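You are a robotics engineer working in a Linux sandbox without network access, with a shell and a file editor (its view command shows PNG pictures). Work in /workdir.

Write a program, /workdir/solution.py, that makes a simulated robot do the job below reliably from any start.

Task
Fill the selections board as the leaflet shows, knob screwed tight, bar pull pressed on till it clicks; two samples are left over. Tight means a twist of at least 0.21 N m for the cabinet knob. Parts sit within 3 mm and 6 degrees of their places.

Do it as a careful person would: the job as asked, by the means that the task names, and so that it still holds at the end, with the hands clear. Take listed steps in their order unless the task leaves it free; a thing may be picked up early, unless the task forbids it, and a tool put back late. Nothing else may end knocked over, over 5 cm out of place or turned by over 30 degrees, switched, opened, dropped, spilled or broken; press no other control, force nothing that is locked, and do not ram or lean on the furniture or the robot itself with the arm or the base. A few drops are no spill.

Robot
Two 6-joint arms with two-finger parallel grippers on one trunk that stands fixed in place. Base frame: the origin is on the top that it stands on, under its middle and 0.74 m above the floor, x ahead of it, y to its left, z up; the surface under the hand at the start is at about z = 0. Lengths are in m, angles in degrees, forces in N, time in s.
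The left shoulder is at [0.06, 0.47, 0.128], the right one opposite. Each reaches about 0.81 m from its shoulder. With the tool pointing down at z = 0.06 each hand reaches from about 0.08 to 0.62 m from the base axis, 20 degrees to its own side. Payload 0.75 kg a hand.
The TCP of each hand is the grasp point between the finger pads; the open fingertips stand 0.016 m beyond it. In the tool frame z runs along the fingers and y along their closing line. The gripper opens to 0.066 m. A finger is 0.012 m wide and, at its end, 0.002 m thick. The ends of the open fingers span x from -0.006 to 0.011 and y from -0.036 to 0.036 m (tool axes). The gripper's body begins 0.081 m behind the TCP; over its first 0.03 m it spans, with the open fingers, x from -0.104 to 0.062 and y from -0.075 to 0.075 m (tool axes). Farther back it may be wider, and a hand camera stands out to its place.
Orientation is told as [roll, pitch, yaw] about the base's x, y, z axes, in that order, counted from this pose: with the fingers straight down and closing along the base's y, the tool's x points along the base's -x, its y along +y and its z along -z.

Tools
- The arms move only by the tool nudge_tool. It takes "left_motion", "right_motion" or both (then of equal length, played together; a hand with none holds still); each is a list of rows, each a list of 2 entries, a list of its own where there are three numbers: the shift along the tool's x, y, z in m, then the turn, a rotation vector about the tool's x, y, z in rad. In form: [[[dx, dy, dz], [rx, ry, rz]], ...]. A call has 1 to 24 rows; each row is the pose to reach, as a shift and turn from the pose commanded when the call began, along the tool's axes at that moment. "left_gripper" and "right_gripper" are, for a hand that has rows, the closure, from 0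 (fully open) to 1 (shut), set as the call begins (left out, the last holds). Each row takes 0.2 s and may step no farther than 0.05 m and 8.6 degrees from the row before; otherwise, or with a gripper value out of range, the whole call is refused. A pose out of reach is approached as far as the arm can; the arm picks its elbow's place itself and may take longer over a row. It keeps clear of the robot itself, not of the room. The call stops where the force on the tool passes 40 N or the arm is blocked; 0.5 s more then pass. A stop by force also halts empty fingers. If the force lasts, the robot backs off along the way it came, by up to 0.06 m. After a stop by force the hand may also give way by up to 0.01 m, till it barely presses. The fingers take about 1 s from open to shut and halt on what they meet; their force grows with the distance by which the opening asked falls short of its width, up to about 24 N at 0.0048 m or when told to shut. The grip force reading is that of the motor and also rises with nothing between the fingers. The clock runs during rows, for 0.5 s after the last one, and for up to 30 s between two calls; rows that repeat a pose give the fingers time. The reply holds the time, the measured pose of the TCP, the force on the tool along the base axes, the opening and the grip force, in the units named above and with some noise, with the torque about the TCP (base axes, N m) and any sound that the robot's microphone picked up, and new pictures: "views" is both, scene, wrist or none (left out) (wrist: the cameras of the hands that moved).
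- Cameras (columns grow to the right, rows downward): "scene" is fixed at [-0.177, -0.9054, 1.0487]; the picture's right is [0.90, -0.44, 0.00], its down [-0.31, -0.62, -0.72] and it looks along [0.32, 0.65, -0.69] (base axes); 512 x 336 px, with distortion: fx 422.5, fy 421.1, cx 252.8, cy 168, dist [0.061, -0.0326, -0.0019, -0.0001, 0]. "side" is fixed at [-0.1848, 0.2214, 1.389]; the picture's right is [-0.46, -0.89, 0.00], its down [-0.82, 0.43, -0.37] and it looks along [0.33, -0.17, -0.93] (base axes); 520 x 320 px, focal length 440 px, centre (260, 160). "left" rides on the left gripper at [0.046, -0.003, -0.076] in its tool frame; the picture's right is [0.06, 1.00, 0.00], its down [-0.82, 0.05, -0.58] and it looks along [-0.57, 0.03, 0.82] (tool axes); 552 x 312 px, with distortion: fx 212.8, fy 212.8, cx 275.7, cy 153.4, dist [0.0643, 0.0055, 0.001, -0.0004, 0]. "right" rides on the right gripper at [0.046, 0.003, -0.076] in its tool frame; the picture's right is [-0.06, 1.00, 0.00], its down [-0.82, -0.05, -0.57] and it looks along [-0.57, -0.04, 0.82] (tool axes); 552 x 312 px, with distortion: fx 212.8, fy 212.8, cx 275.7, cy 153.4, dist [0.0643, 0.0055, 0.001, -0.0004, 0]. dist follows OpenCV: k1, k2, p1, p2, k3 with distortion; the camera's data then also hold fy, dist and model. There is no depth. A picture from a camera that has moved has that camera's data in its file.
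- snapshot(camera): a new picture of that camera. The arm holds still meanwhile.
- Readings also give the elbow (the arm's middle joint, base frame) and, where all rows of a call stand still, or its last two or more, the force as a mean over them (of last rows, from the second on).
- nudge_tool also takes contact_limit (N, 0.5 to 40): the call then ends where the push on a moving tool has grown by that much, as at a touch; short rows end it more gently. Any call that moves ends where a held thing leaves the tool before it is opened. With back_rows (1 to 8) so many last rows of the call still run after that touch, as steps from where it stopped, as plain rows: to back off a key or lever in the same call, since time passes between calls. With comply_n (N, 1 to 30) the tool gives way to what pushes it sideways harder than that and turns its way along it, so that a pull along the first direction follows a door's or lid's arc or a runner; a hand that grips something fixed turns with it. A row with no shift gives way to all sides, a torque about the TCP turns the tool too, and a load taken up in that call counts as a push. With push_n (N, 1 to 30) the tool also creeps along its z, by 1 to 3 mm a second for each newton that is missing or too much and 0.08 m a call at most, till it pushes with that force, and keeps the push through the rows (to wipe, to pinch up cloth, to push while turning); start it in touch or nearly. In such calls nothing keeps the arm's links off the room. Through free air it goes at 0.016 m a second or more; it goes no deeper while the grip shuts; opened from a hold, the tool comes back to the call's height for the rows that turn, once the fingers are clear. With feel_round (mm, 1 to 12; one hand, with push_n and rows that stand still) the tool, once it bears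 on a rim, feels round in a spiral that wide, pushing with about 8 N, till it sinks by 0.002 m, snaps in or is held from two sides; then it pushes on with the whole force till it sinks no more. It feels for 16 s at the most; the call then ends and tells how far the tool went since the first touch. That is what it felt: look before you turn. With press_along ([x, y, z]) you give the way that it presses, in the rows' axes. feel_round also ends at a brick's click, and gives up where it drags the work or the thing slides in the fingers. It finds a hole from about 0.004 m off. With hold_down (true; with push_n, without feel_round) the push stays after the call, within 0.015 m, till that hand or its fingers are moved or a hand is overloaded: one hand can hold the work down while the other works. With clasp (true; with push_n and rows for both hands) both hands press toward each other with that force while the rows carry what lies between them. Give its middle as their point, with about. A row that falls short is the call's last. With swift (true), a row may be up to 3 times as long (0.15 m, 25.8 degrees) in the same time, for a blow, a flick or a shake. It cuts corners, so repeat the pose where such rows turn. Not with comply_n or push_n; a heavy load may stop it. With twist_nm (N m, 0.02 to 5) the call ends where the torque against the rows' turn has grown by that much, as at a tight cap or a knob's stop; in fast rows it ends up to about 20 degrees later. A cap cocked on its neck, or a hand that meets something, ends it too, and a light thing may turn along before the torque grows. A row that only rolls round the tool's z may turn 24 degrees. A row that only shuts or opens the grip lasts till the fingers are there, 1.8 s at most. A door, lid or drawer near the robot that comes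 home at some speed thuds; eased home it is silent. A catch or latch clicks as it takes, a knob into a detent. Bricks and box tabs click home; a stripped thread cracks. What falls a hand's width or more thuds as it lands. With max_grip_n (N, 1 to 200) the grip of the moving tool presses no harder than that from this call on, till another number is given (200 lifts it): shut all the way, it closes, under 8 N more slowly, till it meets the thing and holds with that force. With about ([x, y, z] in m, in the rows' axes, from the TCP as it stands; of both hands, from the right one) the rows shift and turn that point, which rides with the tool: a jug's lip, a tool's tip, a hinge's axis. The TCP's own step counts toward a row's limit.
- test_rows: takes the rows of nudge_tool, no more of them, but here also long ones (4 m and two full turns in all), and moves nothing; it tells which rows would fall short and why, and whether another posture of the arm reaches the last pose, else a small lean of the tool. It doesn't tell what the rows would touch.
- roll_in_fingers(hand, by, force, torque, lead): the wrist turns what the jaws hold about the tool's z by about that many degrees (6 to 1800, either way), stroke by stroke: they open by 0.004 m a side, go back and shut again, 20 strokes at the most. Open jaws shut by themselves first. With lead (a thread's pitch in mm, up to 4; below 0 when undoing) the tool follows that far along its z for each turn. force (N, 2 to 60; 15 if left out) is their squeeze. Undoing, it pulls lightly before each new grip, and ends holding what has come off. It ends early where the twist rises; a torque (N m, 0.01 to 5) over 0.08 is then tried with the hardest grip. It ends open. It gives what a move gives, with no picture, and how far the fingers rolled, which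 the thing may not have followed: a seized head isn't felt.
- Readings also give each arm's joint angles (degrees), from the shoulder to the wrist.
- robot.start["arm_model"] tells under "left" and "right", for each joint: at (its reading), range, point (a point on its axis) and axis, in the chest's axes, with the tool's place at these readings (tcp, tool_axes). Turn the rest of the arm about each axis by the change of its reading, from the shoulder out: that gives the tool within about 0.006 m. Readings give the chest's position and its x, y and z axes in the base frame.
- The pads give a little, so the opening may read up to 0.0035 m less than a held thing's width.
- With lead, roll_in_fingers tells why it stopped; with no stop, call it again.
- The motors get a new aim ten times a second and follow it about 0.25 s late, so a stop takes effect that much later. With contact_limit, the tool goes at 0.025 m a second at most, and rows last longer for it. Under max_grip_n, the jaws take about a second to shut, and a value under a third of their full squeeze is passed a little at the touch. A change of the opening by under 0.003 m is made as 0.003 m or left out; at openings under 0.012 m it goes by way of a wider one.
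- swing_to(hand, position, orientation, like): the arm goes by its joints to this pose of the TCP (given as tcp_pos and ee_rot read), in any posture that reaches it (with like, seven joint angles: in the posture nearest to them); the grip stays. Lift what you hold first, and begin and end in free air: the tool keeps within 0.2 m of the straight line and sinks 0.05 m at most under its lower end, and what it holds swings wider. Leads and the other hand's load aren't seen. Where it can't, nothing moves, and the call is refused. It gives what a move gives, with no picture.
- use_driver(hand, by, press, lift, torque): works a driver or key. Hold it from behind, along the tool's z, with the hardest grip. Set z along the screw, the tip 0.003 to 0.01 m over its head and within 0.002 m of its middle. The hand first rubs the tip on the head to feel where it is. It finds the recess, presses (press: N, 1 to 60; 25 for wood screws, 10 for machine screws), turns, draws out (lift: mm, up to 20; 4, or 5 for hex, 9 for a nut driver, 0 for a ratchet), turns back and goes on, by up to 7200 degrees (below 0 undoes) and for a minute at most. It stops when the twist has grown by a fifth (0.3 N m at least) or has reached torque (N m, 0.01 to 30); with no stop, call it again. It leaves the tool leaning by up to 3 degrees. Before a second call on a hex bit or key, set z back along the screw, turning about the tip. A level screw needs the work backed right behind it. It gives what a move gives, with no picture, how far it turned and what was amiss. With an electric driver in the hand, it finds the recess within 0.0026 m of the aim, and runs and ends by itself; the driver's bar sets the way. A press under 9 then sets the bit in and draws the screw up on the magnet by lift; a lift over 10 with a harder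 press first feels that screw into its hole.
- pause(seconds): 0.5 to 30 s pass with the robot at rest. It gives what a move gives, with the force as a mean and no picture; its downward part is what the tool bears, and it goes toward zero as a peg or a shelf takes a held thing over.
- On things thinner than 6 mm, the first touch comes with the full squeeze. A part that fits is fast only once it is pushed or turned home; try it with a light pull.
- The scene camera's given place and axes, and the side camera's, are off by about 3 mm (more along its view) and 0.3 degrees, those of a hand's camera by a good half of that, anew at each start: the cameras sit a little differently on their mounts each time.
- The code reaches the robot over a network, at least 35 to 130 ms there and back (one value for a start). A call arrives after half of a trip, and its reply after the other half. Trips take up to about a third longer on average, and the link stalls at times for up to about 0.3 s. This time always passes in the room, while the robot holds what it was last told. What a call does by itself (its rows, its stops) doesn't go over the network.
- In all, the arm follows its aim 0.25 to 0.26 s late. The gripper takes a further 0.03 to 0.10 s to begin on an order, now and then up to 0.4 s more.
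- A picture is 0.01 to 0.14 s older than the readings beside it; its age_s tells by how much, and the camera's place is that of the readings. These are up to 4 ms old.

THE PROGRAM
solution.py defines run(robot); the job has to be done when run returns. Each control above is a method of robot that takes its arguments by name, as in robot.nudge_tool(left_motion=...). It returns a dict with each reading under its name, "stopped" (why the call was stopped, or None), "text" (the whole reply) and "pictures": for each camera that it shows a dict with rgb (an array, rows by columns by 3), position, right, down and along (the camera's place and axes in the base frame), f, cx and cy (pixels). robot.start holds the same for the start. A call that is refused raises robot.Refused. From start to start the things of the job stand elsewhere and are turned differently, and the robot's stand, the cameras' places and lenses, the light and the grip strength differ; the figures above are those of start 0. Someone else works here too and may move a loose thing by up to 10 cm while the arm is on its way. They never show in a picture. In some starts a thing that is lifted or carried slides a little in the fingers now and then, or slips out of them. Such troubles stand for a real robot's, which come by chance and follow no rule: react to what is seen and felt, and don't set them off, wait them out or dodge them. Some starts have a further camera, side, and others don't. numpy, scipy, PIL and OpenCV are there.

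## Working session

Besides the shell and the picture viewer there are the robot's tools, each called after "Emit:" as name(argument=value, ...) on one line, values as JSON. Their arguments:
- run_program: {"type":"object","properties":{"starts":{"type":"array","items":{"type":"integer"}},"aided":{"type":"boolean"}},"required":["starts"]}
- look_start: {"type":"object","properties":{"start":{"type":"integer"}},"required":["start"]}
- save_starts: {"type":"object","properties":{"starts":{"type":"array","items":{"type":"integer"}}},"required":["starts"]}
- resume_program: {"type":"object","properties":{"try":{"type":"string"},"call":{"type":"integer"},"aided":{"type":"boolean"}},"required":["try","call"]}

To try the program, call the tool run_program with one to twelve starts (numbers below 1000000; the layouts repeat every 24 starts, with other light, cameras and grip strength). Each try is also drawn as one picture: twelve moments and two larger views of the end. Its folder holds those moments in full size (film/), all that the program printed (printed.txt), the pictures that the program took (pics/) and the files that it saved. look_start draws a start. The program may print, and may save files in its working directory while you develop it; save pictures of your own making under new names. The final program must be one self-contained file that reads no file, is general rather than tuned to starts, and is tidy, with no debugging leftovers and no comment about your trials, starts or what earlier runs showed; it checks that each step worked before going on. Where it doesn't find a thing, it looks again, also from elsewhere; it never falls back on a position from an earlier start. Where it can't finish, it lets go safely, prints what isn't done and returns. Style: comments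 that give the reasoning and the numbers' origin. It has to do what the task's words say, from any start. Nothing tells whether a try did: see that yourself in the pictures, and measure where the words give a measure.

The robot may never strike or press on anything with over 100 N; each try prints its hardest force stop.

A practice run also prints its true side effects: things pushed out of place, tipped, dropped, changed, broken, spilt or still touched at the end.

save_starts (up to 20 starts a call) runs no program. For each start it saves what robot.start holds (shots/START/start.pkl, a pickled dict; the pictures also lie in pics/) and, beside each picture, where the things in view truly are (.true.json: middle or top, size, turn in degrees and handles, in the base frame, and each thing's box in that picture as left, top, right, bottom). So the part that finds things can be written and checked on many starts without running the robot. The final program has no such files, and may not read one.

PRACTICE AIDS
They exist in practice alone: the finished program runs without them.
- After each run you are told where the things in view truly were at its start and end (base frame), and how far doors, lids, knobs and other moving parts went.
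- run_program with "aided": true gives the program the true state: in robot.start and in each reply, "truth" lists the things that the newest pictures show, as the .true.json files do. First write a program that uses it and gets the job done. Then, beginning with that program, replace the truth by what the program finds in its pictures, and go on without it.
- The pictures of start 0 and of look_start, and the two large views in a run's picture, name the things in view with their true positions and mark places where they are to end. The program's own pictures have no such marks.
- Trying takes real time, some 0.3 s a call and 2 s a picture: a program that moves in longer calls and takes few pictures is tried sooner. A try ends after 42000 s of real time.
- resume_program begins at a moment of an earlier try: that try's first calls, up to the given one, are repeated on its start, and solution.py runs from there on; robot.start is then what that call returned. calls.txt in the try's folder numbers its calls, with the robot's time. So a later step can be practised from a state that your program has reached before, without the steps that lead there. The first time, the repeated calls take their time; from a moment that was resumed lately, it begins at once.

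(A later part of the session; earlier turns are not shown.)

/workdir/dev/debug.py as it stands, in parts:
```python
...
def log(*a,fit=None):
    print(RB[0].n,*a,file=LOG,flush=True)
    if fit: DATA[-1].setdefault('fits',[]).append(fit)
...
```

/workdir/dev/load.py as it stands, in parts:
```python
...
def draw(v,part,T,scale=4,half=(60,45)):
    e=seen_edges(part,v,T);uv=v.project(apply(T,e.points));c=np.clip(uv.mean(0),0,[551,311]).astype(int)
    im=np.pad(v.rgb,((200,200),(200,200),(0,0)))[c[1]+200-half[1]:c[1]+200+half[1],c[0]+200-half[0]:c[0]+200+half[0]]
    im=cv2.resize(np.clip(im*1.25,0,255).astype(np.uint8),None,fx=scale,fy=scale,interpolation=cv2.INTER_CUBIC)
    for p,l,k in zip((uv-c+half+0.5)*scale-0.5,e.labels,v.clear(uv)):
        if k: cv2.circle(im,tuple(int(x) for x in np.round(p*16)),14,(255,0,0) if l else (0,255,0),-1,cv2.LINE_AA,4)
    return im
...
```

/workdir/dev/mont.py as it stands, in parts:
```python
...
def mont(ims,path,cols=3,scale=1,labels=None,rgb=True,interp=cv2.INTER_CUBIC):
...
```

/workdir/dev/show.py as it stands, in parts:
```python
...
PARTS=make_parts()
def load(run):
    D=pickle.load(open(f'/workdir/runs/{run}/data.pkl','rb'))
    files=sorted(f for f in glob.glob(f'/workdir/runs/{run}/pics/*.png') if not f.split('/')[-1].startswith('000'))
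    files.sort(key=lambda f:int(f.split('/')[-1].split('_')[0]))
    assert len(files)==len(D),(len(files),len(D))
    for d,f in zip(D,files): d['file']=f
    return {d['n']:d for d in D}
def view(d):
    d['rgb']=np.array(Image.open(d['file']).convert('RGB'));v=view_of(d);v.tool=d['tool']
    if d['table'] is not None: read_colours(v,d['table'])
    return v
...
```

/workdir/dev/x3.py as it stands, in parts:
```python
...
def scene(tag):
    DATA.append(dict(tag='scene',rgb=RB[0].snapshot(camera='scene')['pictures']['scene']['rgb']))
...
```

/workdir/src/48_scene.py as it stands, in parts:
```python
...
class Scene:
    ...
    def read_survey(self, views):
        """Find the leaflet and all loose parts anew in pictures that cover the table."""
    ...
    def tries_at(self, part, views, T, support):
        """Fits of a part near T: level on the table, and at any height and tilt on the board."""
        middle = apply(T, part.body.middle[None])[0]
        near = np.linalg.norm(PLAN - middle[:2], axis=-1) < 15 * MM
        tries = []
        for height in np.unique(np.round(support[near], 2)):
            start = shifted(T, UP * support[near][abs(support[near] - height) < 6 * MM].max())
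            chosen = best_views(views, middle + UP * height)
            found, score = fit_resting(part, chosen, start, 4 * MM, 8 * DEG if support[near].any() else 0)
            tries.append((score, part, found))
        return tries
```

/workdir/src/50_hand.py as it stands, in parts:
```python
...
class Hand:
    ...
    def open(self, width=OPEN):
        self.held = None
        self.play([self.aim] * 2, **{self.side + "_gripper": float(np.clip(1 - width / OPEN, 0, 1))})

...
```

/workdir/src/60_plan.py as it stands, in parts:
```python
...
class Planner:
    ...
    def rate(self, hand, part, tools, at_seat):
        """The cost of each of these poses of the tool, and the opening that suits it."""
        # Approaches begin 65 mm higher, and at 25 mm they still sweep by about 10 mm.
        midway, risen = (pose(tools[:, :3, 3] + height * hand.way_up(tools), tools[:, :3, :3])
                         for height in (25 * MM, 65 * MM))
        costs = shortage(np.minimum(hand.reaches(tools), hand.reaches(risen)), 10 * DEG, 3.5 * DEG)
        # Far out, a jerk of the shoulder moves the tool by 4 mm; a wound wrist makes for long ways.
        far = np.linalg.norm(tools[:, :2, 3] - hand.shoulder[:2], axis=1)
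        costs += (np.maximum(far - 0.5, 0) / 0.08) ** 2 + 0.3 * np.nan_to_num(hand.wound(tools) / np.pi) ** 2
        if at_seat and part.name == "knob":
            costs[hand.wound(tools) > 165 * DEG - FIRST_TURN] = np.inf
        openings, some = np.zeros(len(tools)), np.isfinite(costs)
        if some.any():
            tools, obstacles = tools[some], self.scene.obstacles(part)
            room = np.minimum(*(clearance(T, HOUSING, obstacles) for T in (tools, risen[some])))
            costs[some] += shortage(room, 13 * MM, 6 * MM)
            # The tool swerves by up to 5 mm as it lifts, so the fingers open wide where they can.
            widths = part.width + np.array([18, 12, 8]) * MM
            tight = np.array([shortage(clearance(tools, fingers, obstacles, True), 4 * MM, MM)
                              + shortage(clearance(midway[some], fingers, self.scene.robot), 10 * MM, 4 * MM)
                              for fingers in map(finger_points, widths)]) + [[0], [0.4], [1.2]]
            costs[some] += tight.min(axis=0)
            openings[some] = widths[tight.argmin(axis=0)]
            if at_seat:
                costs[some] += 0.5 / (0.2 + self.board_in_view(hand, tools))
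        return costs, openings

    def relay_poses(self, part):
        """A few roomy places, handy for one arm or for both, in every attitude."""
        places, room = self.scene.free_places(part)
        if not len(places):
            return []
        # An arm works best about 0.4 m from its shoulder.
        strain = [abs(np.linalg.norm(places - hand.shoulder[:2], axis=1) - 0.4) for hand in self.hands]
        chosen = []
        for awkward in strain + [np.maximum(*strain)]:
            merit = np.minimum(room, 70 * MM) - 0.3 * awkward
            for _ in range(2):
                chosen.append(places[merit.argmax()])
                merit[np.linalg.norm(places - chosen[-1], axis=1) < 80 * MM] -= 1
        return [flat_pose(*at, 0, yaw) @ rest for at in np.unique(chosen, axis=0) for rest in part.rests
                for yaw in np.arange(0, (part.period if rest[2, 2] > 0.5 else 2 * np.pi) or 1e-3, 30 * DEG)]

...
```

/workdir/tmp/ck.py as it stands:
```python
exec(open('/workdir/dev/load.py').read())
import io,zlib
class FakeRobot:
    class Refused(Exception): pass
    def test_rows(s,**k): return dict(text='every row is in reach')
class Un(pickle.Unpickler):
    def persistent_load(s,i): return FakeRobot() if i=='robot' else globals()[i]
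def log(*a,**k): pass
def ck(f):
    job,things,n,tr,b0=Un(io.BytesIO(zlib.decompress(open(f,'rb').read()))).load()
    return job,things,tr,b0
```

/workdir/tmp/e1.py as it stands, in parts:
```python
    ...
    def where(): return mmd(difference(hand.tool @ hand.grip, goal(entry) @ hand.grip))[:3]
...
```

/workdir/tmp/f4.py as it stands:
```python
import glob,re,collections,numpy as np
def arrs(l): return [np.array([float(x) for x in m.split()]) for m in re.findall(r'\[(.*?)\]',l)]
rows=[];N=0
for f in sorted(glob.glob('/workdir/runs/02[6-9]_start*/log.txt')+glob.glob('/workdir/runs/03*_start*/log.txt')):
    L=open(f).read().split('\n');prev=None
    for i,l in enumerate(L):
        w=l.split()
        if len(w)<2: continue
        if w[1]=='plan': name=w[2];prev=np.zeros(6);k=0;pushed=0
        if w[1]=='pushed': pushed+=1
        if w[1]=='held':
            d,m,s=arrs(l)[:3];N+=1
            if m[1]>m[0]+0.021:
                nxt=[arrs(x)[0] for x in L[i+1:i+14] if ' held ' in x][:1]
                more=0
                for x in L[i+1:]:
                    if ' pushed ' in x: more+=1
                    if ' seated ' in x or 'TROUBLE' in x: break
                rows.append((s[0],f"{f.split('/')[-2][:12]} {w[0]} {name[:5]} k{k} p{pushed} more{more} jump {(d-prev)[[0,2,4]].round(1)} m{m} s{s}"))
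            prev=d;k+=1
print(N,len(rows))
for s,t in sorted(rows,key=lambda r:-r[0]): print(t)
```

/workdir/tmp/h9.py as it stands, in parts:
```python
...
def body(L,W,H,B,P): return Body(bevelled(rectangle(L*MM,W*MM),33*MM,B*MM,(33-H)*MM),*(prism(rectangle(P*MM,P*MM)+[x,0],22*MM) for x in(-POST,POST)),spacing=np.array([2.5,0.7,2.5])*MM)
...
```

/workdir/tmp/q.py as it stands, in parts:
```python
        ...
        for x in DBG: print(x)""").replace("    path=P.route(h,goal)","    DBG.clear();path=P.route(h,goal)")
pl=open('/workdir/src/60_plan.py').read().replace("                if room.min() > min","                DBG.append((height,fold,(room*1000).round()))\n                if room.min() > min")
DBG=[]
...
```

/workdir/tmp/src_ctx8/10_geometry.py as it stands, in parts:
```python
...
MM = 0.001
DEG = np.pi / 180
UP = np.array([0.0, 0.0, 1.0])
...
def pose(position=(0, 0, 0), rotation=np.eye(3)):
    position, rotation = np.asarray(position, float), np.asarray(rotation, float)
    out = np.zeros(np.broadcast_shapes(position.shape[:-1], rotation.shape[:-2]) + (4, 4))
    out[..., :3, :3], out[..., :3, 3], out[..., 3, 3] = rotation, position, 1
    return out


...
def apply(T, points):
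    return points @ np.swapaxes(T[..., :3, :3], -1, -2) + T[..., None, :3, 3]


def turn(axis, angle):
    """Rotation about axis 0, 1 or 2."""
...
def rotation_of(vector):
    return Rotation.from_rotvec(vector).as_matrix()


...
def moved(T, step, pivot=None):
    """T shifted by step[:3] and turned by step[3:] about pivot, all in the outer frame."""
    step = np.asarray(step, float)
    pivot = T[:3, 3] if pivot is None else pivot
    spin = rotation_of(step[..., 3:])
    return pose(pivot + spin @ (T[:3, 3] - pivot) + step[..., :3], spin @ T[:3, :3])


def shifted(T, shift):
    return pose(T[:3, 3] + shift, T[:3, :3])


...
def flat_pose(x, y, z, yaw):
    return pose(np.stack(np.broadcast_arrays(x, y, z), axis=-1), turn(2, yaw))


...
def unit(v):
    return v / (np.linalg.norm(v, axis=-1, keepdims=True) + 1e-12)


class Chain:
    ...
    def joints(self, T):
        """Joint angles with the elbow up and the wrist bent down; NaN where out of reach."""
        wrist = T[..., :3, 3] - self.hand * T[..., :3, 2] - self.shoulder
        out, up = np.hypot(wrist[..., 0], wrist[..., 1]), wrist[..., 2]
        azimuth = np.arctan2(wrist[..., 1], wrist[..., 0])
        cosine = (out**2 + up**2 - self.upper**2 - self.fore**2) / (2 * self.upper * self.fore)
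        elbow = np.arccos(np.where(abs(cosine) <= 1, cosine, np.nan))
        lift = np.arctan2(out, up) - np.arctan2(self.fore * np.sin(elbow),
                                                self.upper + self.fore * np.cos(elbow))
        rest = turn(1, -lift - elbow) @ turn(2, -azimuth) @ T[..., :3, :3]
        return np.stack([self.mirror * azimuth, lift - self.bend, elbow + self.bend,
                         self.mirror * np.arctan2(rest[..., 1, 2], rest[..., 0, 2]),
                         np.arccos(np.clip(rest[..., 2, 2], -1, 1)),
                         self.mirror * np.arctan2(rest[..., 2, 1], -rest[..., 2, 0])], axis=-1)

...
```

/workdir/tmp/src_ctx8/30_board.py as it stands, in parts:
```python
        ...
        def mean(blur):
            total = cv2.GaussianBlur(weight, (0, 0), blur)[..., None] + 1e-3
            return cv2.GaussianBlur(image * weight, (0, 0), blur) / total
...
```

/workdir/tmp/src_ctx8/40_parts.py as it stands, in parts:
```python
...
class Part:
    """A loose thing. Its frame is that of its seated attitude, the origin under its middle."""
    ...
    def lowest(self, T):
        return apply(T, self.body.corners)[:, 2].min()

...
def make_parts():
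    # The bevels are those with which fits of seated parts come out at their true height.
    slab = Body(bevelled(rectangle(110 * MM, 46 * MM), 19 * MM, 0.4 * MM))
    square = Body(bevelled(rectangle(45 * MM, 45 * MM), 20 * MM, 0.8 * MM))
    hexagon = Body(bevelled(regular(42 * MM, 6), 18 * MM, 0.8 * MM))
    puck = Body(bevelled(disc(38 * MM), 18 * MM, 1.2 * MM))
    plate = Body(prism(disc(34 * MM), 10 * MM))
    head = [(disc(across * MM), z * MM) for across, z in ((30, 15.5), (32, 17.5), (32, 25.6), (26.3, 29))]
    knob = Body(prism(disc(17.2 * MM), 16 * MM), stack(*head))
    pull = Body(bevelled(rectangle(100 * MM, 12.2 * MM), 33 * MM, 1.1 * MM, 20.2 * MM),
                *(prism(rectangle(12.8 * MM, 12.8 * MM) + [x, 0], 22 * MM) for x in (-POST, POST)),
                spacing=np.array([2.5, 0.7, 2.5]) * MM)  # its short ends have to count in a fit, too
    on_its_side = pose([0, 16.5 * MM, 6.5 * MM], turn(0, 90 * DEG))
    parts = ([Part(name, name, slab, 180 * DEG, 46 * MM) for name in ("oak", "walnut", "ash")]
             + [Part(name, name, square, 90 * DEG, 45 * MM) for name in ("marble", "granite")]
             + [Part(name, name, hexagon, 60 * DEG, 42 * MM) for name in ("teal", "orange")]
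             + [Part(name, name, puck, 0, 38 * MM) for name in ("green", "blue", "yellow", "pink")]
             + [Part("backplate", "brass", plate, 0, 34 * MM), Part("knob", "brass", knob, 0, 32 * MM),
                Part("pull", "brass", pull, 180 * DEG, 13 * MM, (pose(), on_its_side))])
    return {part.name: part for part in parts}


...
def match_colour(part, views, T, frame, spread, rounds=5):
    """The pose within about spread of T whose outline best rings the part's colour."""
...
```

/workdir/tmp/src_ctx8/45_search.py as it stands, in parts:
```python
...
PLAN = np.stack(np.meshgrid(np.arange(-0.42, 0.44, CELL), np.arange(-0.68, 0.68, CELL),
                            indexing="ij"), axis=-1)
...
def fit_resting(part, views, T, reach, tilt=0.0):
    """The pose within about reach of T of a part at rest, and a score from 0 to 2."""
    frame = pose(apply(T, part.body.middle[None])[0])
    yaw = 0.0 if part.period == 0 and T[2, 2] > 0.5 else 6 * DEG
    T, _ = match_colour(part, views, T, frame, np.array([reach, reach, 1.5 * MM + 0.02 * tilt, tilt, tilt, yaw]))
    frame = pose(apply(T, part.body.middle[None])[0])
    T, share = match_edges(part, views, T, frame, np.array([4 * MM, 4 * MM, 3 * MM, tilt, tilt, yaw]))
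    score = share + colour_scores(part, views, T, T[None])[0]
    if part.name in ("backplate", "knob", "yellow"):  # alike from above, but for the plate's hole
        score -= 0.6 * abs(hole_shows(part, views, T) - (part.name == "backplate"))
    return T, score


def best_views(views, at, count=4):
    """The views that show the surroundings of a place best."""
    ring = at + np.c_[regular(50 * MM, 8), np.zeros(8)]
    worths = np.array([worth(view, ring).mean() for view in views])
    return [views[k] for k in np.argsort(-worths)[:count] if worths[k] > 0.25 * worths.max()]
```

```bash
cd /workdir && sed -i '/nxt=\[arrs/d' tmp/f4.py && python3 tmp/f4.py | head -100
```

```text
2590 162
026_start4 507 yello k1 p0 more1 jump [ 0.9 -1.2 -1.5] m[0.88 0.92] s[1.   0.78]
027_start29 389 blue k0 p0 more1 jump [ 0.1 -1.2 -4. ] m[0.97 1.  ] s[1.   0.81]
028_start50 282 teal k1 p0 more1 jump [ 0.6 -0.9 -1.1] m[0.94 0.99] s[1.   0.88]
029_start46 301 teal k0 p0 more1 jump [-1.7  0.5 -2.3] m[0.92 0.96] s[1.   0.96]
029_start46 304 teal k1 p0 more1 jump [ 1.2 -1.3  0.5] m[0.94 0.99] s[1.   0.96]
029_start49 281 teal k2 p0 more1 jump [ 1.6 -1.6  0.6] m[0.94 0.98] s[1. 1.]
031_start71 393 orang k0 p0 more1 jump [-0.3 -2.   0.7] m[0.91 0.94] s[1.   0.98]
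033_start102 309 orang k0 p0 more1 jump [-0.2 -1.6  1.1] m[0.83 0.86] s[1. 1.]
033_start103 450 blue k14 p3 more5 jump [ 2.1 -1.8  1.4] m[0.81 0.84] s[1.   0.72]
033_start114 298 teal k5 p1 more0 jump [ 0.  -0.1  0. ] m[0.94 0.98] s[0.98 0.88]
029_start43 424 yello k4 p1 more0 jump [-0.6  0.2 -5.4] m[0.78 0.81] s[0.97 0.88]
031_start76 453 green k0 p0 more1 jump [ 0.3 -1.4  6.2] m[0.72 0.76] s[0.97 0.97]
027_start25 273 teal k2 p0 more2 jump [ 1.7 -1.7  0.7] m[0.91 0.94] s[0.96 1.  ]
031_start70 506 teal k0 p0 more1 jump [ 0.4 -0.2  3. ] m[0.91 0.95] s[0.96 0.96]
031_start87 328 orang k1 p0 more1 jump [ 1.  -1.5 -0.6] m[0.96 0.99] s[0.94 0.73]
033_start103 317 orang k1 p0 more1 jump [-0.1  5.2 -0.6] m[0.89 0.92] s[0.92 0.98]
027_start24 859 pull k1 p0 more1 jump [ 2.1 -0.8  4.2] m[0.88 0.91] s[0.91 0.86]
033_start114 285 teal k1 p0 more1 jump [ 0.4 -0.9 -1.4] m[0.96 1.01] s[0.91 0.98]
033_start104 775 pull k7 p1 more1 jump [0.4 2.5 1. ] m[0.85 0.88] s[0.9  0.89]
028_start42 282 teal k1 p0 more1 jump [ 0.6 -1.2 -1.2] m[0.92 0.98] s[0.88 0.9 ]
031_start83 790 pull k6 p1 more0 jump [0.7 1.  1.5] m[0.77 0.84] s[0.88 0.95]
033_start104 759 pull k0 p0 more2 jump [-2.4 -0.2  1.5] m[0.79 0.87] s[0.88 0.93]
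031_start71 841 pull k6 p1 more2 jump [0.8 1.1 1.8] m[0.83 0.87] s[0.87 0.92]
031_start71 855 pull k9 p2 more1 jump [0.5 0.7 1.4] m[0.84 0.88] s[0.87 0.92]
033_start102 807 pull k6 p1 more0 jump [0.9 2.  2.3] m[0.8  0.86] s[0.87 0.91]
029_start44 361 teal k0 p0 more1 jump [-0.8  0.  -2.8] m[0.98 1.01] s[0.85 0.98]
033_start102 789 pull k0 p0 more1 jump [-2.7  0.5  1.2] m[0.76 0.85] s[0.83 0.97]
033_start104 195 marbl k2 p0 more2 jump [-0.3  6.7  6.9] m[0.81 0.84] s[0.83 0.94]
033_start103 405 blue k3 p0 more8 jump [ 0.2 -1.3 -4.2] m[0.79 0.82] s[0.82 0.86]
026_start6 231 walnu k0 p0 more1 jump [-1.3 -0.  -0.1] m[0.87 0.92] s[0.81 0.9 ]
027_start29 231 grani k0 p0 more1 jump [-2.1  1.9 -0.6] m[0.89 0.94] s[0.81 0.8 ]
031_start90 157 walnu k3 p1 more0 jump [-0.4 -0.1  0.7] m[0.83 0.87] s[0.81 0.98]
033_start102 146 walnu k0 p0 more1 jump [-1.9  0.  -0.2] m[0.88 1.  ] s[0.81 0.92]
027_start26 324 grani k2 p0 more1 jump [0.3 3.4 0.9] m[0.64 0.67] s[0.8  0.84]
031_start83 770 pull k0 p0 more1 jump [-1.7 -0.5  1.8] m[0.8  0.87] s[0.8  0.91]
033_start99 185 marbl k2 p0 more1 jump [-0.3  1.1  3.4] m[0.86 0.9 ] s[0.8  0.97]
026_start8 741 pull k0 p0 more1 jump [-1.5  0.7  0.8] m[0.82 0.86] s[0.79 0.87]
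027_start25 222 grani k0 p0 more1 jump [-0.6 -1.2 -0.2] m[0.83 0.9 ] s[0.79 0.8 ]
027_start38 206 marbl k3 p1 more3 jump [1.2 0.5 8.2] m[0.82 0.85] s[0.79 0.97]
033_start94 846 pull k0 p0 more1 jump [-1.9  0.   1.5] m[0.76 0.86] s[0.79 0.94]
033_start99 217 grani k0 p0 more1 jump [-2.   1.2 -0.1] m[0.89 0.93] s[0.79 0.8 ]
026_start10 168 walnu k0 p0 more1 jump [-2.2 -0.3 -0.6] m[0.87 0.92] s[0.78 0.94]
026_start3 224 grani k0 p0 more1 jump [-1.6  0.9 -0. ] m[0.9  0.94] s[0.78 0.8 ]
033_start103 493 blue k29 p6 more2 jump [-0.4  0.1 -1. ] m[0.81 0.84] s[0.78 0.6 ]
027_start25 840 pull k0 p0 more1 jump [-2.7  0.6  1.1] m[0.78 0.89] s[0.77 0.97]
027_start29 733 pull k0 p0 more1 jump [-1.  -1.4  0.9] m[0.82 0.85] s[0.77 0.93]
028_start39 723 pull k0 p0 more1 jump [-1.9  0.2  1.5] m[0.77 0.84] s[0.77 0.92]
028_start41 263 marbl k0 p0 more1 jump [-1.1  0.2  0.3] m[0.8  0.84] s[0.77 0.84]
028_start50 865 pull k0 p0 more1 jump [-2.1  0.2  1.6] m[0.79 0.86] s[0.77 0.92]
029_start43 720 pull k0 p0 more1 jump [-2.   0.3  1.3] m[0.74 0.83] s[0.77 0.92]
029_start47 780 pull k0 p0 more1 jump [-0.5 -0.7  1.3] m[0.82 0.87] s[0.77 0.93]
031_start71 826 pull k0 p0 more3 jump [-1.   0.1  1. ] m[0.81 0.86] s[0.77 0.91]
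031_start87 715 pull k0 p0 more1 jump [-0.4 -1.   0.9] m[0.84 0.87] s[0.77 0.93]
033_start99 773 pull k0 p0 more1 jump [-2.3  0.4  1.5] m[0.78 0.86] s[0.77 0.95]
026_start3 695 pull k0 p0 more1 jump [-0.3 -1.1  1.7] m[0.86 0.91] s[0.76 0.94]
026_start4 971 pull k0 p0 more1 jump [-1.4 -0.8  0.8] m[0.75 0.82] s[0.76 0.94]
026_start6 897 pull k0 p0 more1 jump [-1.9  0.   0.9] m[0.74 0.84] s[0.76 0.91]
029_start66 799 pull k0 p0 more1 jump [-1.9  0.3  1.4] m[0.72 0.83] s[0.76 0.93]
031_start71 309 grani k0 p0 more1 jump [-1.5  1.4 -0.2] m[0.85 0.92] s[0.76 0.8 ]
031_start76 822 pull k0 p0 more1 jump [-1.  -0.5  1.1] m[0.76 0.84] s[0.76 0.92]
031_start83 148 walnu k0 p0 more1 jump [-2.3 -0.  -0.1] m[0.8  0.89] s[0.76 0.91]
031_start87 184 marbl k0 p0 more1 jump [-1.5  1.3 -0.1] m[0.79 0.84] s[0.76 0.83]
029_start49 690 pull k0 p0 more1 jump [-2.2  0.4  1.7] m[0.77 0.89] s[0.75 0.95]
033_start99 145 walnu k0 p0 more1 jump [-1.4  0.2 -0.2] m[0.9  0.95] s[0.75 0.92]
026_start3 190 marbl k2 p0 more1 jump [0.  0.8 3.5] m[0.73 0.76] s[0.74 0.97]
027_start24 221 grani k0 p0 more1 jump [-1.8  1.4 -0.5] m[0.83 0.9 ] s[0.74 0.82]
027_start38 792 pull k0 p0 more1 jump [-0.9 -1.2  1. ] m[0.79 0.84] s[0.74 0.9 ]
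028_start39 163 walnu k0 p0 more1 jump [-1.1 -1.1 -0.2] m[0.89 0.95] s[0.74 0.91]
028_start39 232 grani k0 p0 more1 jump [-0.9 -1.5 -0.7] m[0.84 0.95] s[0.74 0.8 ]
028_start48 744 pull k0 p0 more3 jump [-2.4  0.4  1.3] m[0.73 0.84] s[0.74 0.95]
028_start59 221 marbl k4 p1 more0 jump [-0.3  0.6  3.1] m[0.81 0.84] s[0.74 0.97]
029_start44 824 pull k0 p0 more1 jump [-2.6 -0.4  1.4] m[0.72 0.84] s[0.74 0.94]
031_start71 433 green k1 p0 more1 jump [ 0.2 -0.4  0.3] m[0.83 0.86] s[0.74 0.69]
031_start87 146 walnu k0 p0 more1 jump [-1.1 -0.4 -0.1] m[0.85 0.95] s[0.74 0.9 ]
031_start90 176 marbl k0 p0 more1 jump [-2.   1.   0.3] m[0.88 0.91] s[0.74 0.96]
033_start102 189 marbl k1 p0 more1 jump [-0.3  3.1  3.4] m[0.88 0.91] s[0.74 0.97]
026_start10 953 pull k0 p0 more1 jump [-2.4  0.8  0.8] m[0.8  0.87] s[0.73 0.96]
026_start11 239 walnu k0 p0 more1 jump [-2.  -0.2 -0.7] m[0.86 0.93] s[0.73 0.92]
026_start3 145 walnu k0 p0 more1 jump [-1.9 -0.2 -0.4] m[0.87 0.97] s[0.73 0.9 ]
026_start8 150 walnu k0 p0 more1 jump [-2.5 -1.2 -0.8] m[0.86 0.93] s[0.73 0.94]
027_start24 147 walnu k0 p0 more1 jump [-1.4 -1.3 -0.7] m[0.88 0.92] s[0.73 0.92]
027_start35 236 walnu k0 p0 more1 jump [-2.  -0.6 -0.7] m[0.87 0.95] s[0.73 0.9 ]
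027_start38 151 walnu k0 p0 more1 jump [-2.5 -0.6 -1. ] m[0.88 0.99] s[0.73 0.91]
028_start42 142 walnu k0 p0 more1 jump [-1.6  0.3 -0.2] m[0.66 0.75] s[0.73 0.86]
033_start103 150 walnu k0 p0 more1 jump [-1.8 -1.  -0.3] m[0.88 0.96] s[0.73 0.91]
033_start104 113 oak k0 p0 more1 jump [-2.  -0.6  0. ] m[0.81 0.88] s[0.73 0.92]
026_start8 112 oak k0 p0 more1 jump [-2.  -0.7 -0.5] m[0.84 0.9 ] s[0.72 0.88]
027_start35 777 pull k0 p0 more1 jump [-0.  -0.8  1.4] m[0.83 0.87] s[0.72 0.9 ]
028_start39 127 oak k0 p0 more1 jump [-1.6 -1.  -0.5] m[0.86 0.91] s[0.72 0.93]
028_start42 111 oak k0 p0 more1 jump [-2.5 -0.2  0.1] m[0.77 0.84] s[0.72 0.9 ]
031_start70 149 walnu k0 p0 more1 jump [-2.2 -0.3 -0.3] m[0.88 0.98] s[0.72 0.91]
031_start76 169 walnu k0 p0 more1 jump [-1.5 -0.1 -0.2] m[0.67 0.75] s[0.72 0.86]
027_start24 398 orang k2 p0 more5 jump [-1.1  1.5  2.4] m[0.57 0.67] s[0.71 0.53]
033_start114 115 oak k0 p0 more1 jump [-2.2  0.2 -0.1] m[0.85 0.92] s[0.71 0.9 ]
029_start49 109 oak k0 p0 more1 jump [-2.1 -0.5 -0.4] m[0.83 0.88] s[0.7  0.91]
027_start24 856 pull k0 p0 more1 jump [-1.4  0.6 -0.6] m[0.79 0.84] s[0.69 0.83]
027_start29 736 pull k1 p0 more1 jump [2.1 1.8 4. ] m[0.83 0.9 ] s[0.69 0.97]
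028_start41 449 green k1 p0 more1 jump [0.6 2.6 0.5] m[0.81 0.86] s[0.69 0.97]
029_start66 188 oak k0 p0 more1 jump [-1.3 -0.6 -0.2] m[0.84 0.91] s[0.69 0.9 ]
```

```bash
cd /workdir && python3 - <<'E'
def sub(f,a,b,n=1):
    s=open(f).read();assert s.count(a)==n,(f,a,s.count(a));open(f,'w').write(s.replace(a,b))
sub('src/10_geometry.py','''        elbow = np.arccos(np.where(abs(cosine) <= 1, cosine, np.nan))
''','''        # The rounded readings of a straight arm can lie a hair beyond its reach.
        elbow = np.arccos(np.where(cosine < 1.01, np.clip(cosine, -1, 1), np.nan))
''')
sub('src/45_search.py','''    T, _ = match_colour(part, views, T, frame, np.array([reach, reach, 1.5 * MM + 0.02 * tilt, tilt, tilt, yaw]))
''','''    # In a single view, colour alone cannot tell a part that is high from one that is near.
    rise = 1.5 * MM * (len(views) > 1) + 0.02 * tilt
    T, _ = match_colour(part, views, T, frame, np.array([reach, reach, rise, tilt, tilt, yaw]))
''')
E
cat > tmp/f5.py <<'E'
exec(open('/workdir/dev/show.py').read().split("if __name__")[0])
import re
def arrs(l): return [np.array([float(x) for x in m.split()]) for m in re.findall(r'\[(.*?)\]',l)]
names=sys.argv[1].split(',')
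for r in sys.argv[2:]:
  for run in sorted(glob.glob(f'/workdir/runs/{r}')):
    run=run.split('/')[-1];D=load(run);T=None;out=[]
    for l in open(f'/workdir/runs/{run}/log.txt'):
        w=l.split()
        if len(w)>2 and w[1]=='plan': T=None
        if len(w)>2 and w[1]=='loose' and w[2] in names:
            d=D[int(w[0])];p=PARTS[w[2]];old=d['fits'][0][1];v=view(d)
            if T is None:
                c=arrs(l)[0];T0=T=pose(old[:3,3]-c[:3]*MM,rotation_of(-c[3:]*DEG)@old[:3,:3]);reach=7*MM;out.append('|'+w[0])
            T,s=fit_resting(p,[v],T,reach,0);reach=1.5*MM
            out.append(f"{(old[2,3]-T0[2,3])*1000:.0f}>{(T[2,3]-T0[2,3])*1000:.1f}({s:.1f})")
    print(run,*out)
E
python3 tmp/f5.py knob '033_start*' '031_start*' '029_start*' '028_start*'
```

```text
033_start102 |571 -0>-0.4(1.9) -0>-0.0(1.8) 0>0.2(1.7)
033_start103 |719 10>-0.8(1.4) 16>-0.7(1.7) 16>-1.0(1.7) 17>-0.7(1.7) 16>-0.7(1.7) |805 6>-1.4(1.7) 12>-1.1(1.7) 15>-1.5(1.7) |886 -1>-1.1(1.5) 4>-1.1(1.6) 9>-0.9(1.7) 14>-0.8(1.6) 15>-1.0(1.7) |973 3>-0.3(0.9) |1049 1>-1.9(1.1) 4>-2.8(1.0) 3>-4.6(0.8) 3>-5.5(0.9) 5>-6.2(0.8) |1135 -4>-0.9(1.0) -5>-2.7(1.1) -4>-3.9(1.0) -4>-4.0(1.0) -3>-3.2(1.1)
033_start104 |515 6>-1.5(1.9) 2>-1.4(1.9) -1>-1.5(1.9) 2>-1.5(1.8) 2>-1.8(1.9)
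033_start114
033_start94 |595 -2>-1.9(1.7) -2>-1.6(1.7)
033_start99 |556 -0>-0.5(1.6) -0>-0.2(1.6)
031_start70
031_start71 |571 1>0.6(1.8) 1>0.6(1.7)
031_start76 |602 0>0.2(1.8) -0>-0.1(1.6)
031_start83 |562 -2>-1.8(1.8) -2>-2.0(1.3)
031_start87 |507 -1>-0.6(1.8) -1>-0.6(1.8)
031_start90
029_start43 |474 -0>-0.5(1.7) -1>-0.6(1.8)
029_start44 |588 -0>-0.7(1.6) -0>-0.3(1.5)
029_start46
029_start47 |554 -1>-0.9(1.8) -1>-1.1(1.7)
029_start49 |484 -2>-1.7(1.8) -2>-2.0(1.6)
029_start66 |573 0>-0.1(1.7) 0>0.2(1.6)
028_start39 |500 0>-0.1(1.7) 0>0.3(1.8)
028_start41 |602 0>0.1(1.8) 0>0.4(1.8)
028_start42
028_start48 |522 -1>-1.2(1.8) -1>-1.0(1.7)
028_start50 |563 -1>-1.4(1.8) -1>-1.4(1.8) |643 -3>-3.3(1.8) -4>-3.7(1.8)
028_start59 |517 -1>-1.0(1.9) -1>-1.4(1.7)
```

```bash
cd /workdir && python3 tmp/f5.py oak,walnut,marble,granite,teal,orange,green,blue,yellow,backplate,pull '033_start9*' '033_start10[24]' 029_start44 | python3 -c "
import sys,re,numpy as np
for l in sys.stdin:
    a=np.array(re.findall(r'(-?\d+)>(-?[\d.]+)\(([\d.]+)\)',l),float)
    print(l.split()[0],len(a),'old z',a[:,0].min(),a[:,0].max(),'new z',a[:,1].min(),a[:,1].max(),'score',np.percentile(a[:,2],[0,10,50]))"; python3 - <<'E'
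exec(open('/workdir/dev/show.py').read().split("if __name__")[0])
D=load('033_start103');ims=[];ns=[897,973,1049,1135]
for n in ns:
    d=D[n];v=view(d);name,T=d['fits'][0];ims.append(draw(v,PARTS[name],T,3,(75,65)))
mont(ims,'/workdir/tmp/a.png',4,labels=ns)
E
grep -E "survey" runs/033_start103/log.txt | grep -oE "^[0-9]+|knob:[^]]*\][0-9.]*" | tr '\n' ' '
```

```text
033_start94 28 old z -2.0 1.0 new z -2.2 0.8 score [1.3 1.5 1.8]
033_start99 28 old z -3.0 3.0 new z -2.9 3.0 score [1.1 1.2 1.7]
033_start102 29 old z -2.0 1.0 new z -1.6 1.2 score [1.2 1.6 1.8]
033_start104 28 old z -2.0 3.0 new z -2.2 1.1 score [1.5 1.5 1.8]
029_start44 33 old z -2.0 4.0 new z -2.0 1.5 score [1.1 1.4 1.7]
95 knob:[158. -26.   1.]1.9 593 knob:[159. -25.   0.]1.8 798 knob:[159. -25.   1.]1.8 879 knob:[158. -24.   0.]1.8 966 knob:[136. -27.  -5.]1.2 1042 knob:[138. -27.  -6.]1.6 1128 knob:[137. -27.  -6.]1.5 
```

View /workdir/tmp/a.png

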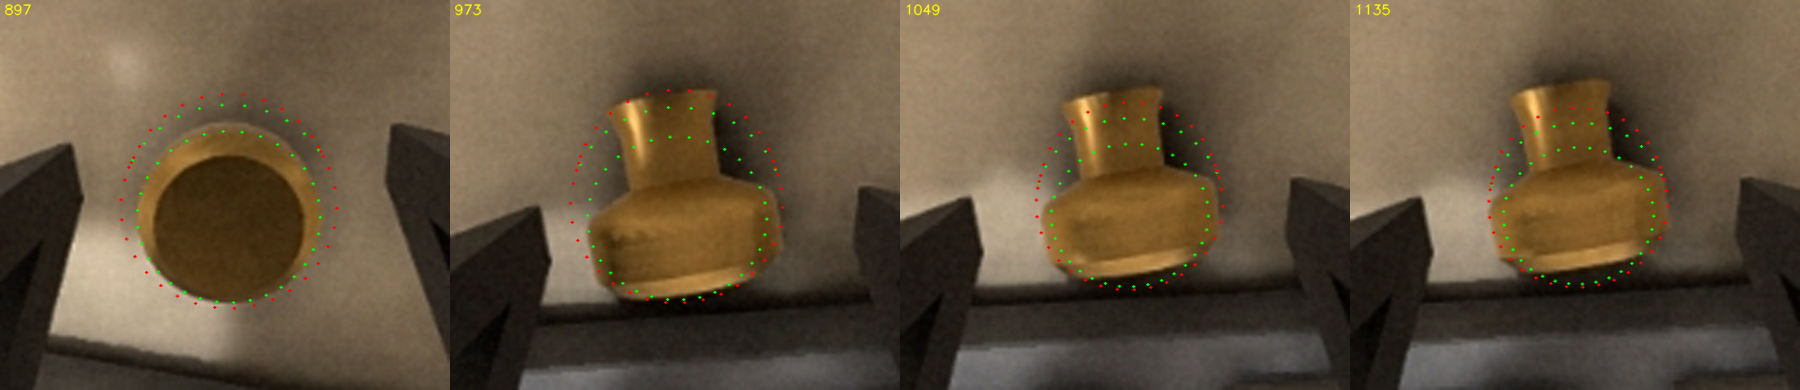

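```bash
cd /workdir && cat > tmp/sv.py <<'E'
exec(open('/workdir/dev/show.py').read().split("if __name__")[0]);exec(open('/workdir/tmp/ck.py').read().split('\n',1)[1])
def survey_views(run,n):
    """the views of the survey that ended at call n"""
    D=load(run);L=[int(l.split()[0]) for l in open(f'/workdir/runs/{run}/log.txt') if (' find board' in l or ' calibrated' in l) and int(l.split()[0])<n]
    return [view(D[k]) for k in sorted(D) if L[-1]<k<=n],D[max(k for k in D if k<=n)]
def scene_at(run,n):
    cks=sorted(glob.glob(f'/workdir/runs/{run}/ck_*_fit_*.bin'),key=lambda f:int(f.split('/')[-1].split('_')[1]))
    f=([cks[0]]+[c for c in cks if int(c.split('/')[-1].split('_')[1])<=n])[-1];job,*_=ck(f);V,d=survey_views(run,n)
    S=Scene(job.hands);S.board=d['board'] if d['board'] is not None else pose();S.leaflet=job.scene.leaflet
    for k in d['seated']: S.parts[k].seated=True
    job.scene=S;job.planner=Planner(S,job.hands)
    return job,V
E
cat > tmp/f6.py <<'E'
exec(open('/workdir/tmp/sv.py').read())
p=PARTS['knob'];ims=[]
D=load('033_start103');close=[view(D[n]) for n in(973,1049,1135)]
job,V=scene_at('033_start103',1128)
for tilt in(60,67,75):
    rest=pose(rotation=turn(1,tilt*DEG));rest=shifted(rest,-apply(rest,p.body.middle[None])[0]*[1,1,0]-p.lowest(rest)*UP)
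    best=None
    for yaw in range(0,360,30):
        T,s=fit_resting(p,best_views(V,np.array([.141,-.027,0])),flat_pose(.141,-.027,0,yaw*DEG)@rest,4*MM,0)
        if best is None or s>best[0]: best=s,yaw,T
    s,yaw,T=best;print(tilt,round(s,2),yaw,apply(T,p.body.middle[None])*1000,p.lowest(T)*1000)
    for v in close[1:]:
        T2,s2=fit_resting(p,[v],T,3*MM,3*DEG);print('   ',round(s2,2),np.degrees(np.arccos(T2[2,2])).round(),apply(T2,p.body.middle[None])*1000,p.lowest(T2)*1000)
    ims+=[draw(v,p,T2,3,(60,60)),draw(best_views(V,T[:3,3])[0],p,T,9,(20,20))]
mont(ims,'/workdir/tmp/a.png',6)
E
python3 tmp/f6.py
```

```text
60 1.59 180 [[141.12 -28.02  12.51]] -2.1835336043608606
    1.36 68.0 [[141.25 -26.38  13.34]] -0.33306962679468566
    1.3 54.0 [[139.71 -26.22  10.86]] -4.6906867591870185
67 1.63 210 [[141.29 -27.35  14.12]] 0.5365890409662344
    1.41 70.0 [[141.34 -26.38  12.79]] -1.2489460141478312
    1.39 72.0 [[141.63 -26.44  12.22]] -2.1766198436598185
75 1.58 180 [[141.63 -27.29  14.6 ]] -0.08250129678962458
    1.4 75.0 [[141.65 -26.38  12.22]] -2.448367781071834
    1.4 73.0 [[141.85 -26.35  12.66]] -1.835146269042664
```

View /workdir/tmp/a.png

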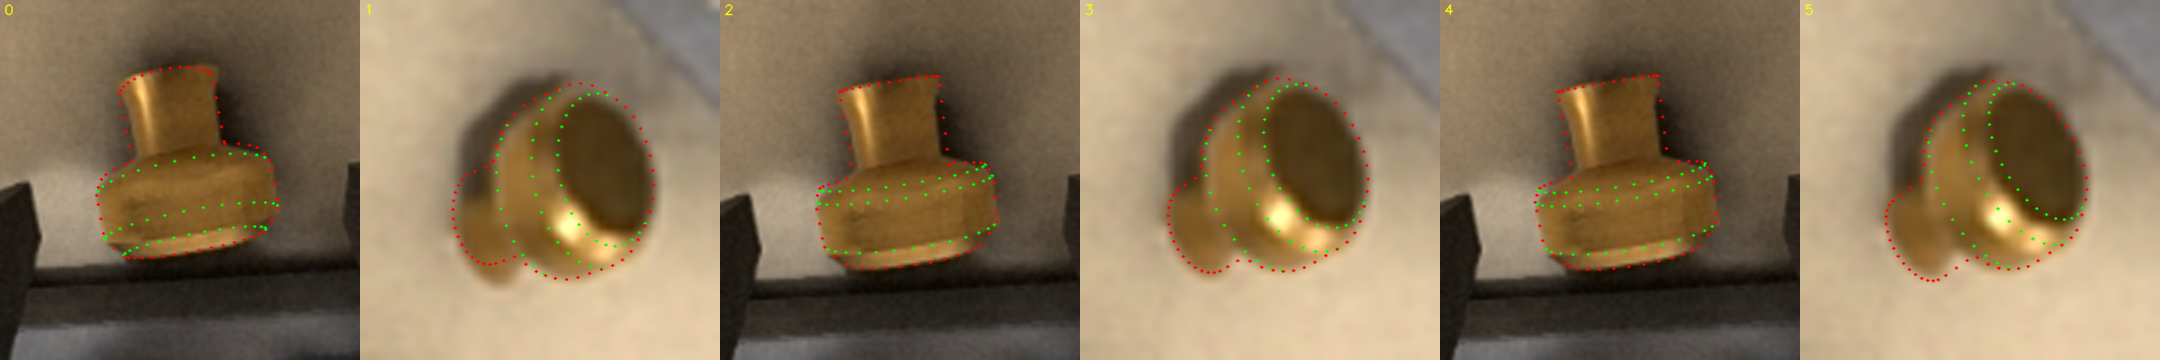

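```bash
cd /workdir && python3 - <<'E'
def sub(f,a,b,n=1):
    s=open(f).read();assert s.count(a)==n,(f,a,s.count(a));open(f,'w').write(s.replace(a,b))
sub('src/40_parts.py','''    on_its_side = pose([0, 16.5 * MM, 6.5 * MM], turn(0, 90 * DEG))
''','''    on_its_side = pose([0, 16.5 * MM, 6.5 * MM], turn(0, 90 * DEG))
    toppled = pose([-16 * MM, 0, 8.6 * MM], turn(1, 69 * DEG))  # on the rims of its stem and head
''')
sub('src/40_parts.py','''             + [Part("backplate", "brass", plate, 0, 34 * MM), Part("knob", "brass", knob, 0, 32 * MM),
''','''             + [Part("backplate", "brass", plate, 0, 34 * MM),
                Part("knob", "brass", knob, 0, 32 * MM, (pose(), toppled)),
''')
sub('src/45_search.py','''    if part.name in ("backplate", "knob", "yellow"):  # alike from above, but for the plate's hole
''','''    if part.name in ("backplate", "knob", "yellow") and T[2, 2] > 0.5:  # alike but for the plate's hole
''')
sub('src/48_scene.py','''        """Fits of a part near T: level on the table, and at any height and tilt on the board."""
        middle = apply(T, part.body.middle[None])[0]
        near = np.linalg.norm(PLAN - middle[:2], axis=-1) < 15 * MM
        tries = []
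        for height in np.unique(np.round(support[near], 2)):
            start = shifted(T, UP * support[near][abs(support[near] - height) < 6 * MM].max())
            chosen = best_views(views, middle + UP * height)
            found, score = fit_resting(part, chosen, start, 4 * MM, 8 * DEG if support[near].any() else 0)
            tries.append((score, part, found))
        return tries
''','''        """Fits of a part near T: level on the table, and at any height and tilt on the board."""
        middle = apply(T, part.body.middle[None])[0]
        near = np.linalg.norm(PLAN - middle[:2], axis=-1) < 20 * MM
        under = support[near]
        starts = [shifted(T, UP * under[abs(under - height) < 6 * MM].max())
                  for height in np.unique(np.round(under, 2))]
        if np.ptp(under) > 10 * MM:  # it may have slid off the step and lean against it
            uphill = unit((under - under.mean()) @ PLAN[near])
            leaning = moved(T, [0, 0, 0, *30 * DEG * np.cross([*uphill, 0], UP)], middle)
            starts += [shifted(leaning, UP * (under.min() - part.lowest(leaning)))]
        tries = []
        for start in starts:
            chosen = best_views(views, apply(start, part.body.middle[None])[0])
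            found, score = fit_resting(part, chosen, start, 4 * MM, 8 * DEG if under.any() else 0)
            # A wrong shape fits by sinking into the table; a right one is within 2 mm of it.
            tries.append((score - (min(part.lowest(found), 0) / (10 * MM)) ** 2, part, found))
        return tries
''')
sub('src/60_plan.py','''        return [flat_pose(*at, 0, yaw) @ rest for at in np.unique(chosen, axis=0) for rest in part.rests
''','''        rests = part.rests[:1] if part.pose[2, 2] > 0.5 else part.rests  # what stands is not laid down
        return [flat_pose(*at, 0, yaw) @ rest for at in np.unique(chosen, axis=0) for rest in rests
''')
sub('src/60_plan.py','''        if at_seat and part.name == "knob":
''','''        costs += (tools[:, 2, 1] / 0.2) ** 2  # the fingers should close level
        if at_seat and part.name == "knob":
''')
E
cat > tmp/f7.py <<'E'
exec(open('/workdir/tmp/sv.py').read())
import re
for a in sys.argv[1:]:
  for run in sorted(glob.glob(f"/workdir/runs/{a.split(':')[0]}")):
    run=run.split('/')[-1]
    for l in open(f'/workdir/runs/{run}/log.txt'):
        w=l.split()
        if len(w)>2 and w[1]=='survey' and w[2]!='skips' and (':' not in a or w[0] in a.split(':')[1].split(',')):
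            job,V=scene_at(run,int(w[0]));S=job.scene;t0=time.time();S.read_survey(V);out=[]
            old={k:np.array(v.split(),float) for k,v in re.findall(r'(\w+):\[(.*?)\]',l)}
            for k,p in S.parts.items():
                if p.seated: continue
                if p.pose is None: out.append(k+':MISSING'+('' if k in old else '(was)'));continue
                tilt=np.degrees(np.arccos(np.clip(p.pose[2,2],-1,1)))
                if k not in old or np.linalg.norm(p.pose[:3,3]*1000-old[k])>2.5 or (tilt>3 and k!='pull') or p.score<1.3:
                    out.append(f"{k}:{(apply(p.pose,p.body.middle[None])[0]*1000).round()} t{tilt:.0f} s{p.score:.2f}")
            kn=[max([c[0] for c in S.candidates if c[1].name=='knob' and (c[2][2,2]>0.5)==u]+[0]) for u in(True,False)]
            print(run,w[0],round(time.time()-t0),'knob',np.round(kn,2),*out,flush=True)
E
(python3 tmp/f7.py 033_start103:95,966,1042,1128 031_start70:373,451 '033_start10[24]' > tmp/o1 2>&1 & python3 tmp/f7.py '033_start9*' '031_start7[16]' '031_start8*' > tmp/o2 2>&1; wait); cat tmp/o1 tmp/o2
```

```text
033_start103 95 8 knob [1.88 1.41]
033_start103 966 6 knob [1.62 1.17] knob:[ 167. -179.   11.] t69 s1.09
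033_start103 1042 6 knob [1.25 1.14] knob:[138. -27.   9.] t0 s1.21
033_start103 1128 6 knob [1.37 1.26] knob:[137. -30.  12.] t69 s1.26
031_start70 373 6 knob [1.78 1.26] teal:[119.  56.  18.] t33 s1.36
031_start70 451 6 knob [1.62 1.32] teal:[119.  56.  17.] t32 s1.47
033_start102 95 8 knob [1.64 1.42]
033_start102 455 6 knob [1.61 1.18]
033_start104 95 8 knob [1.67 1.35]
033_start94 93 8 knob [1.82 1.41]
033_start94 368 6 knob [1.76 1.25]
033_start99 95 8 knob [1.6  1.24] granite:[-259.  205.    9.] t0 s1.29
033_start99 319 7 knob [1.88 1.35]
031_start71 95 9 knob [1.85 1.32]
031_start71 178 9 knob [1.81 1.35]
031_start76 95 9 knob [1.53 1.13]
031_start76 440 6 knob [1.61 1.24]
031_start83 95 9 knob [1.58 1.37]
031_start83 514 6 knob [1.69 1.28]
031_start87 95 9 knob [1.88 1.39]
```

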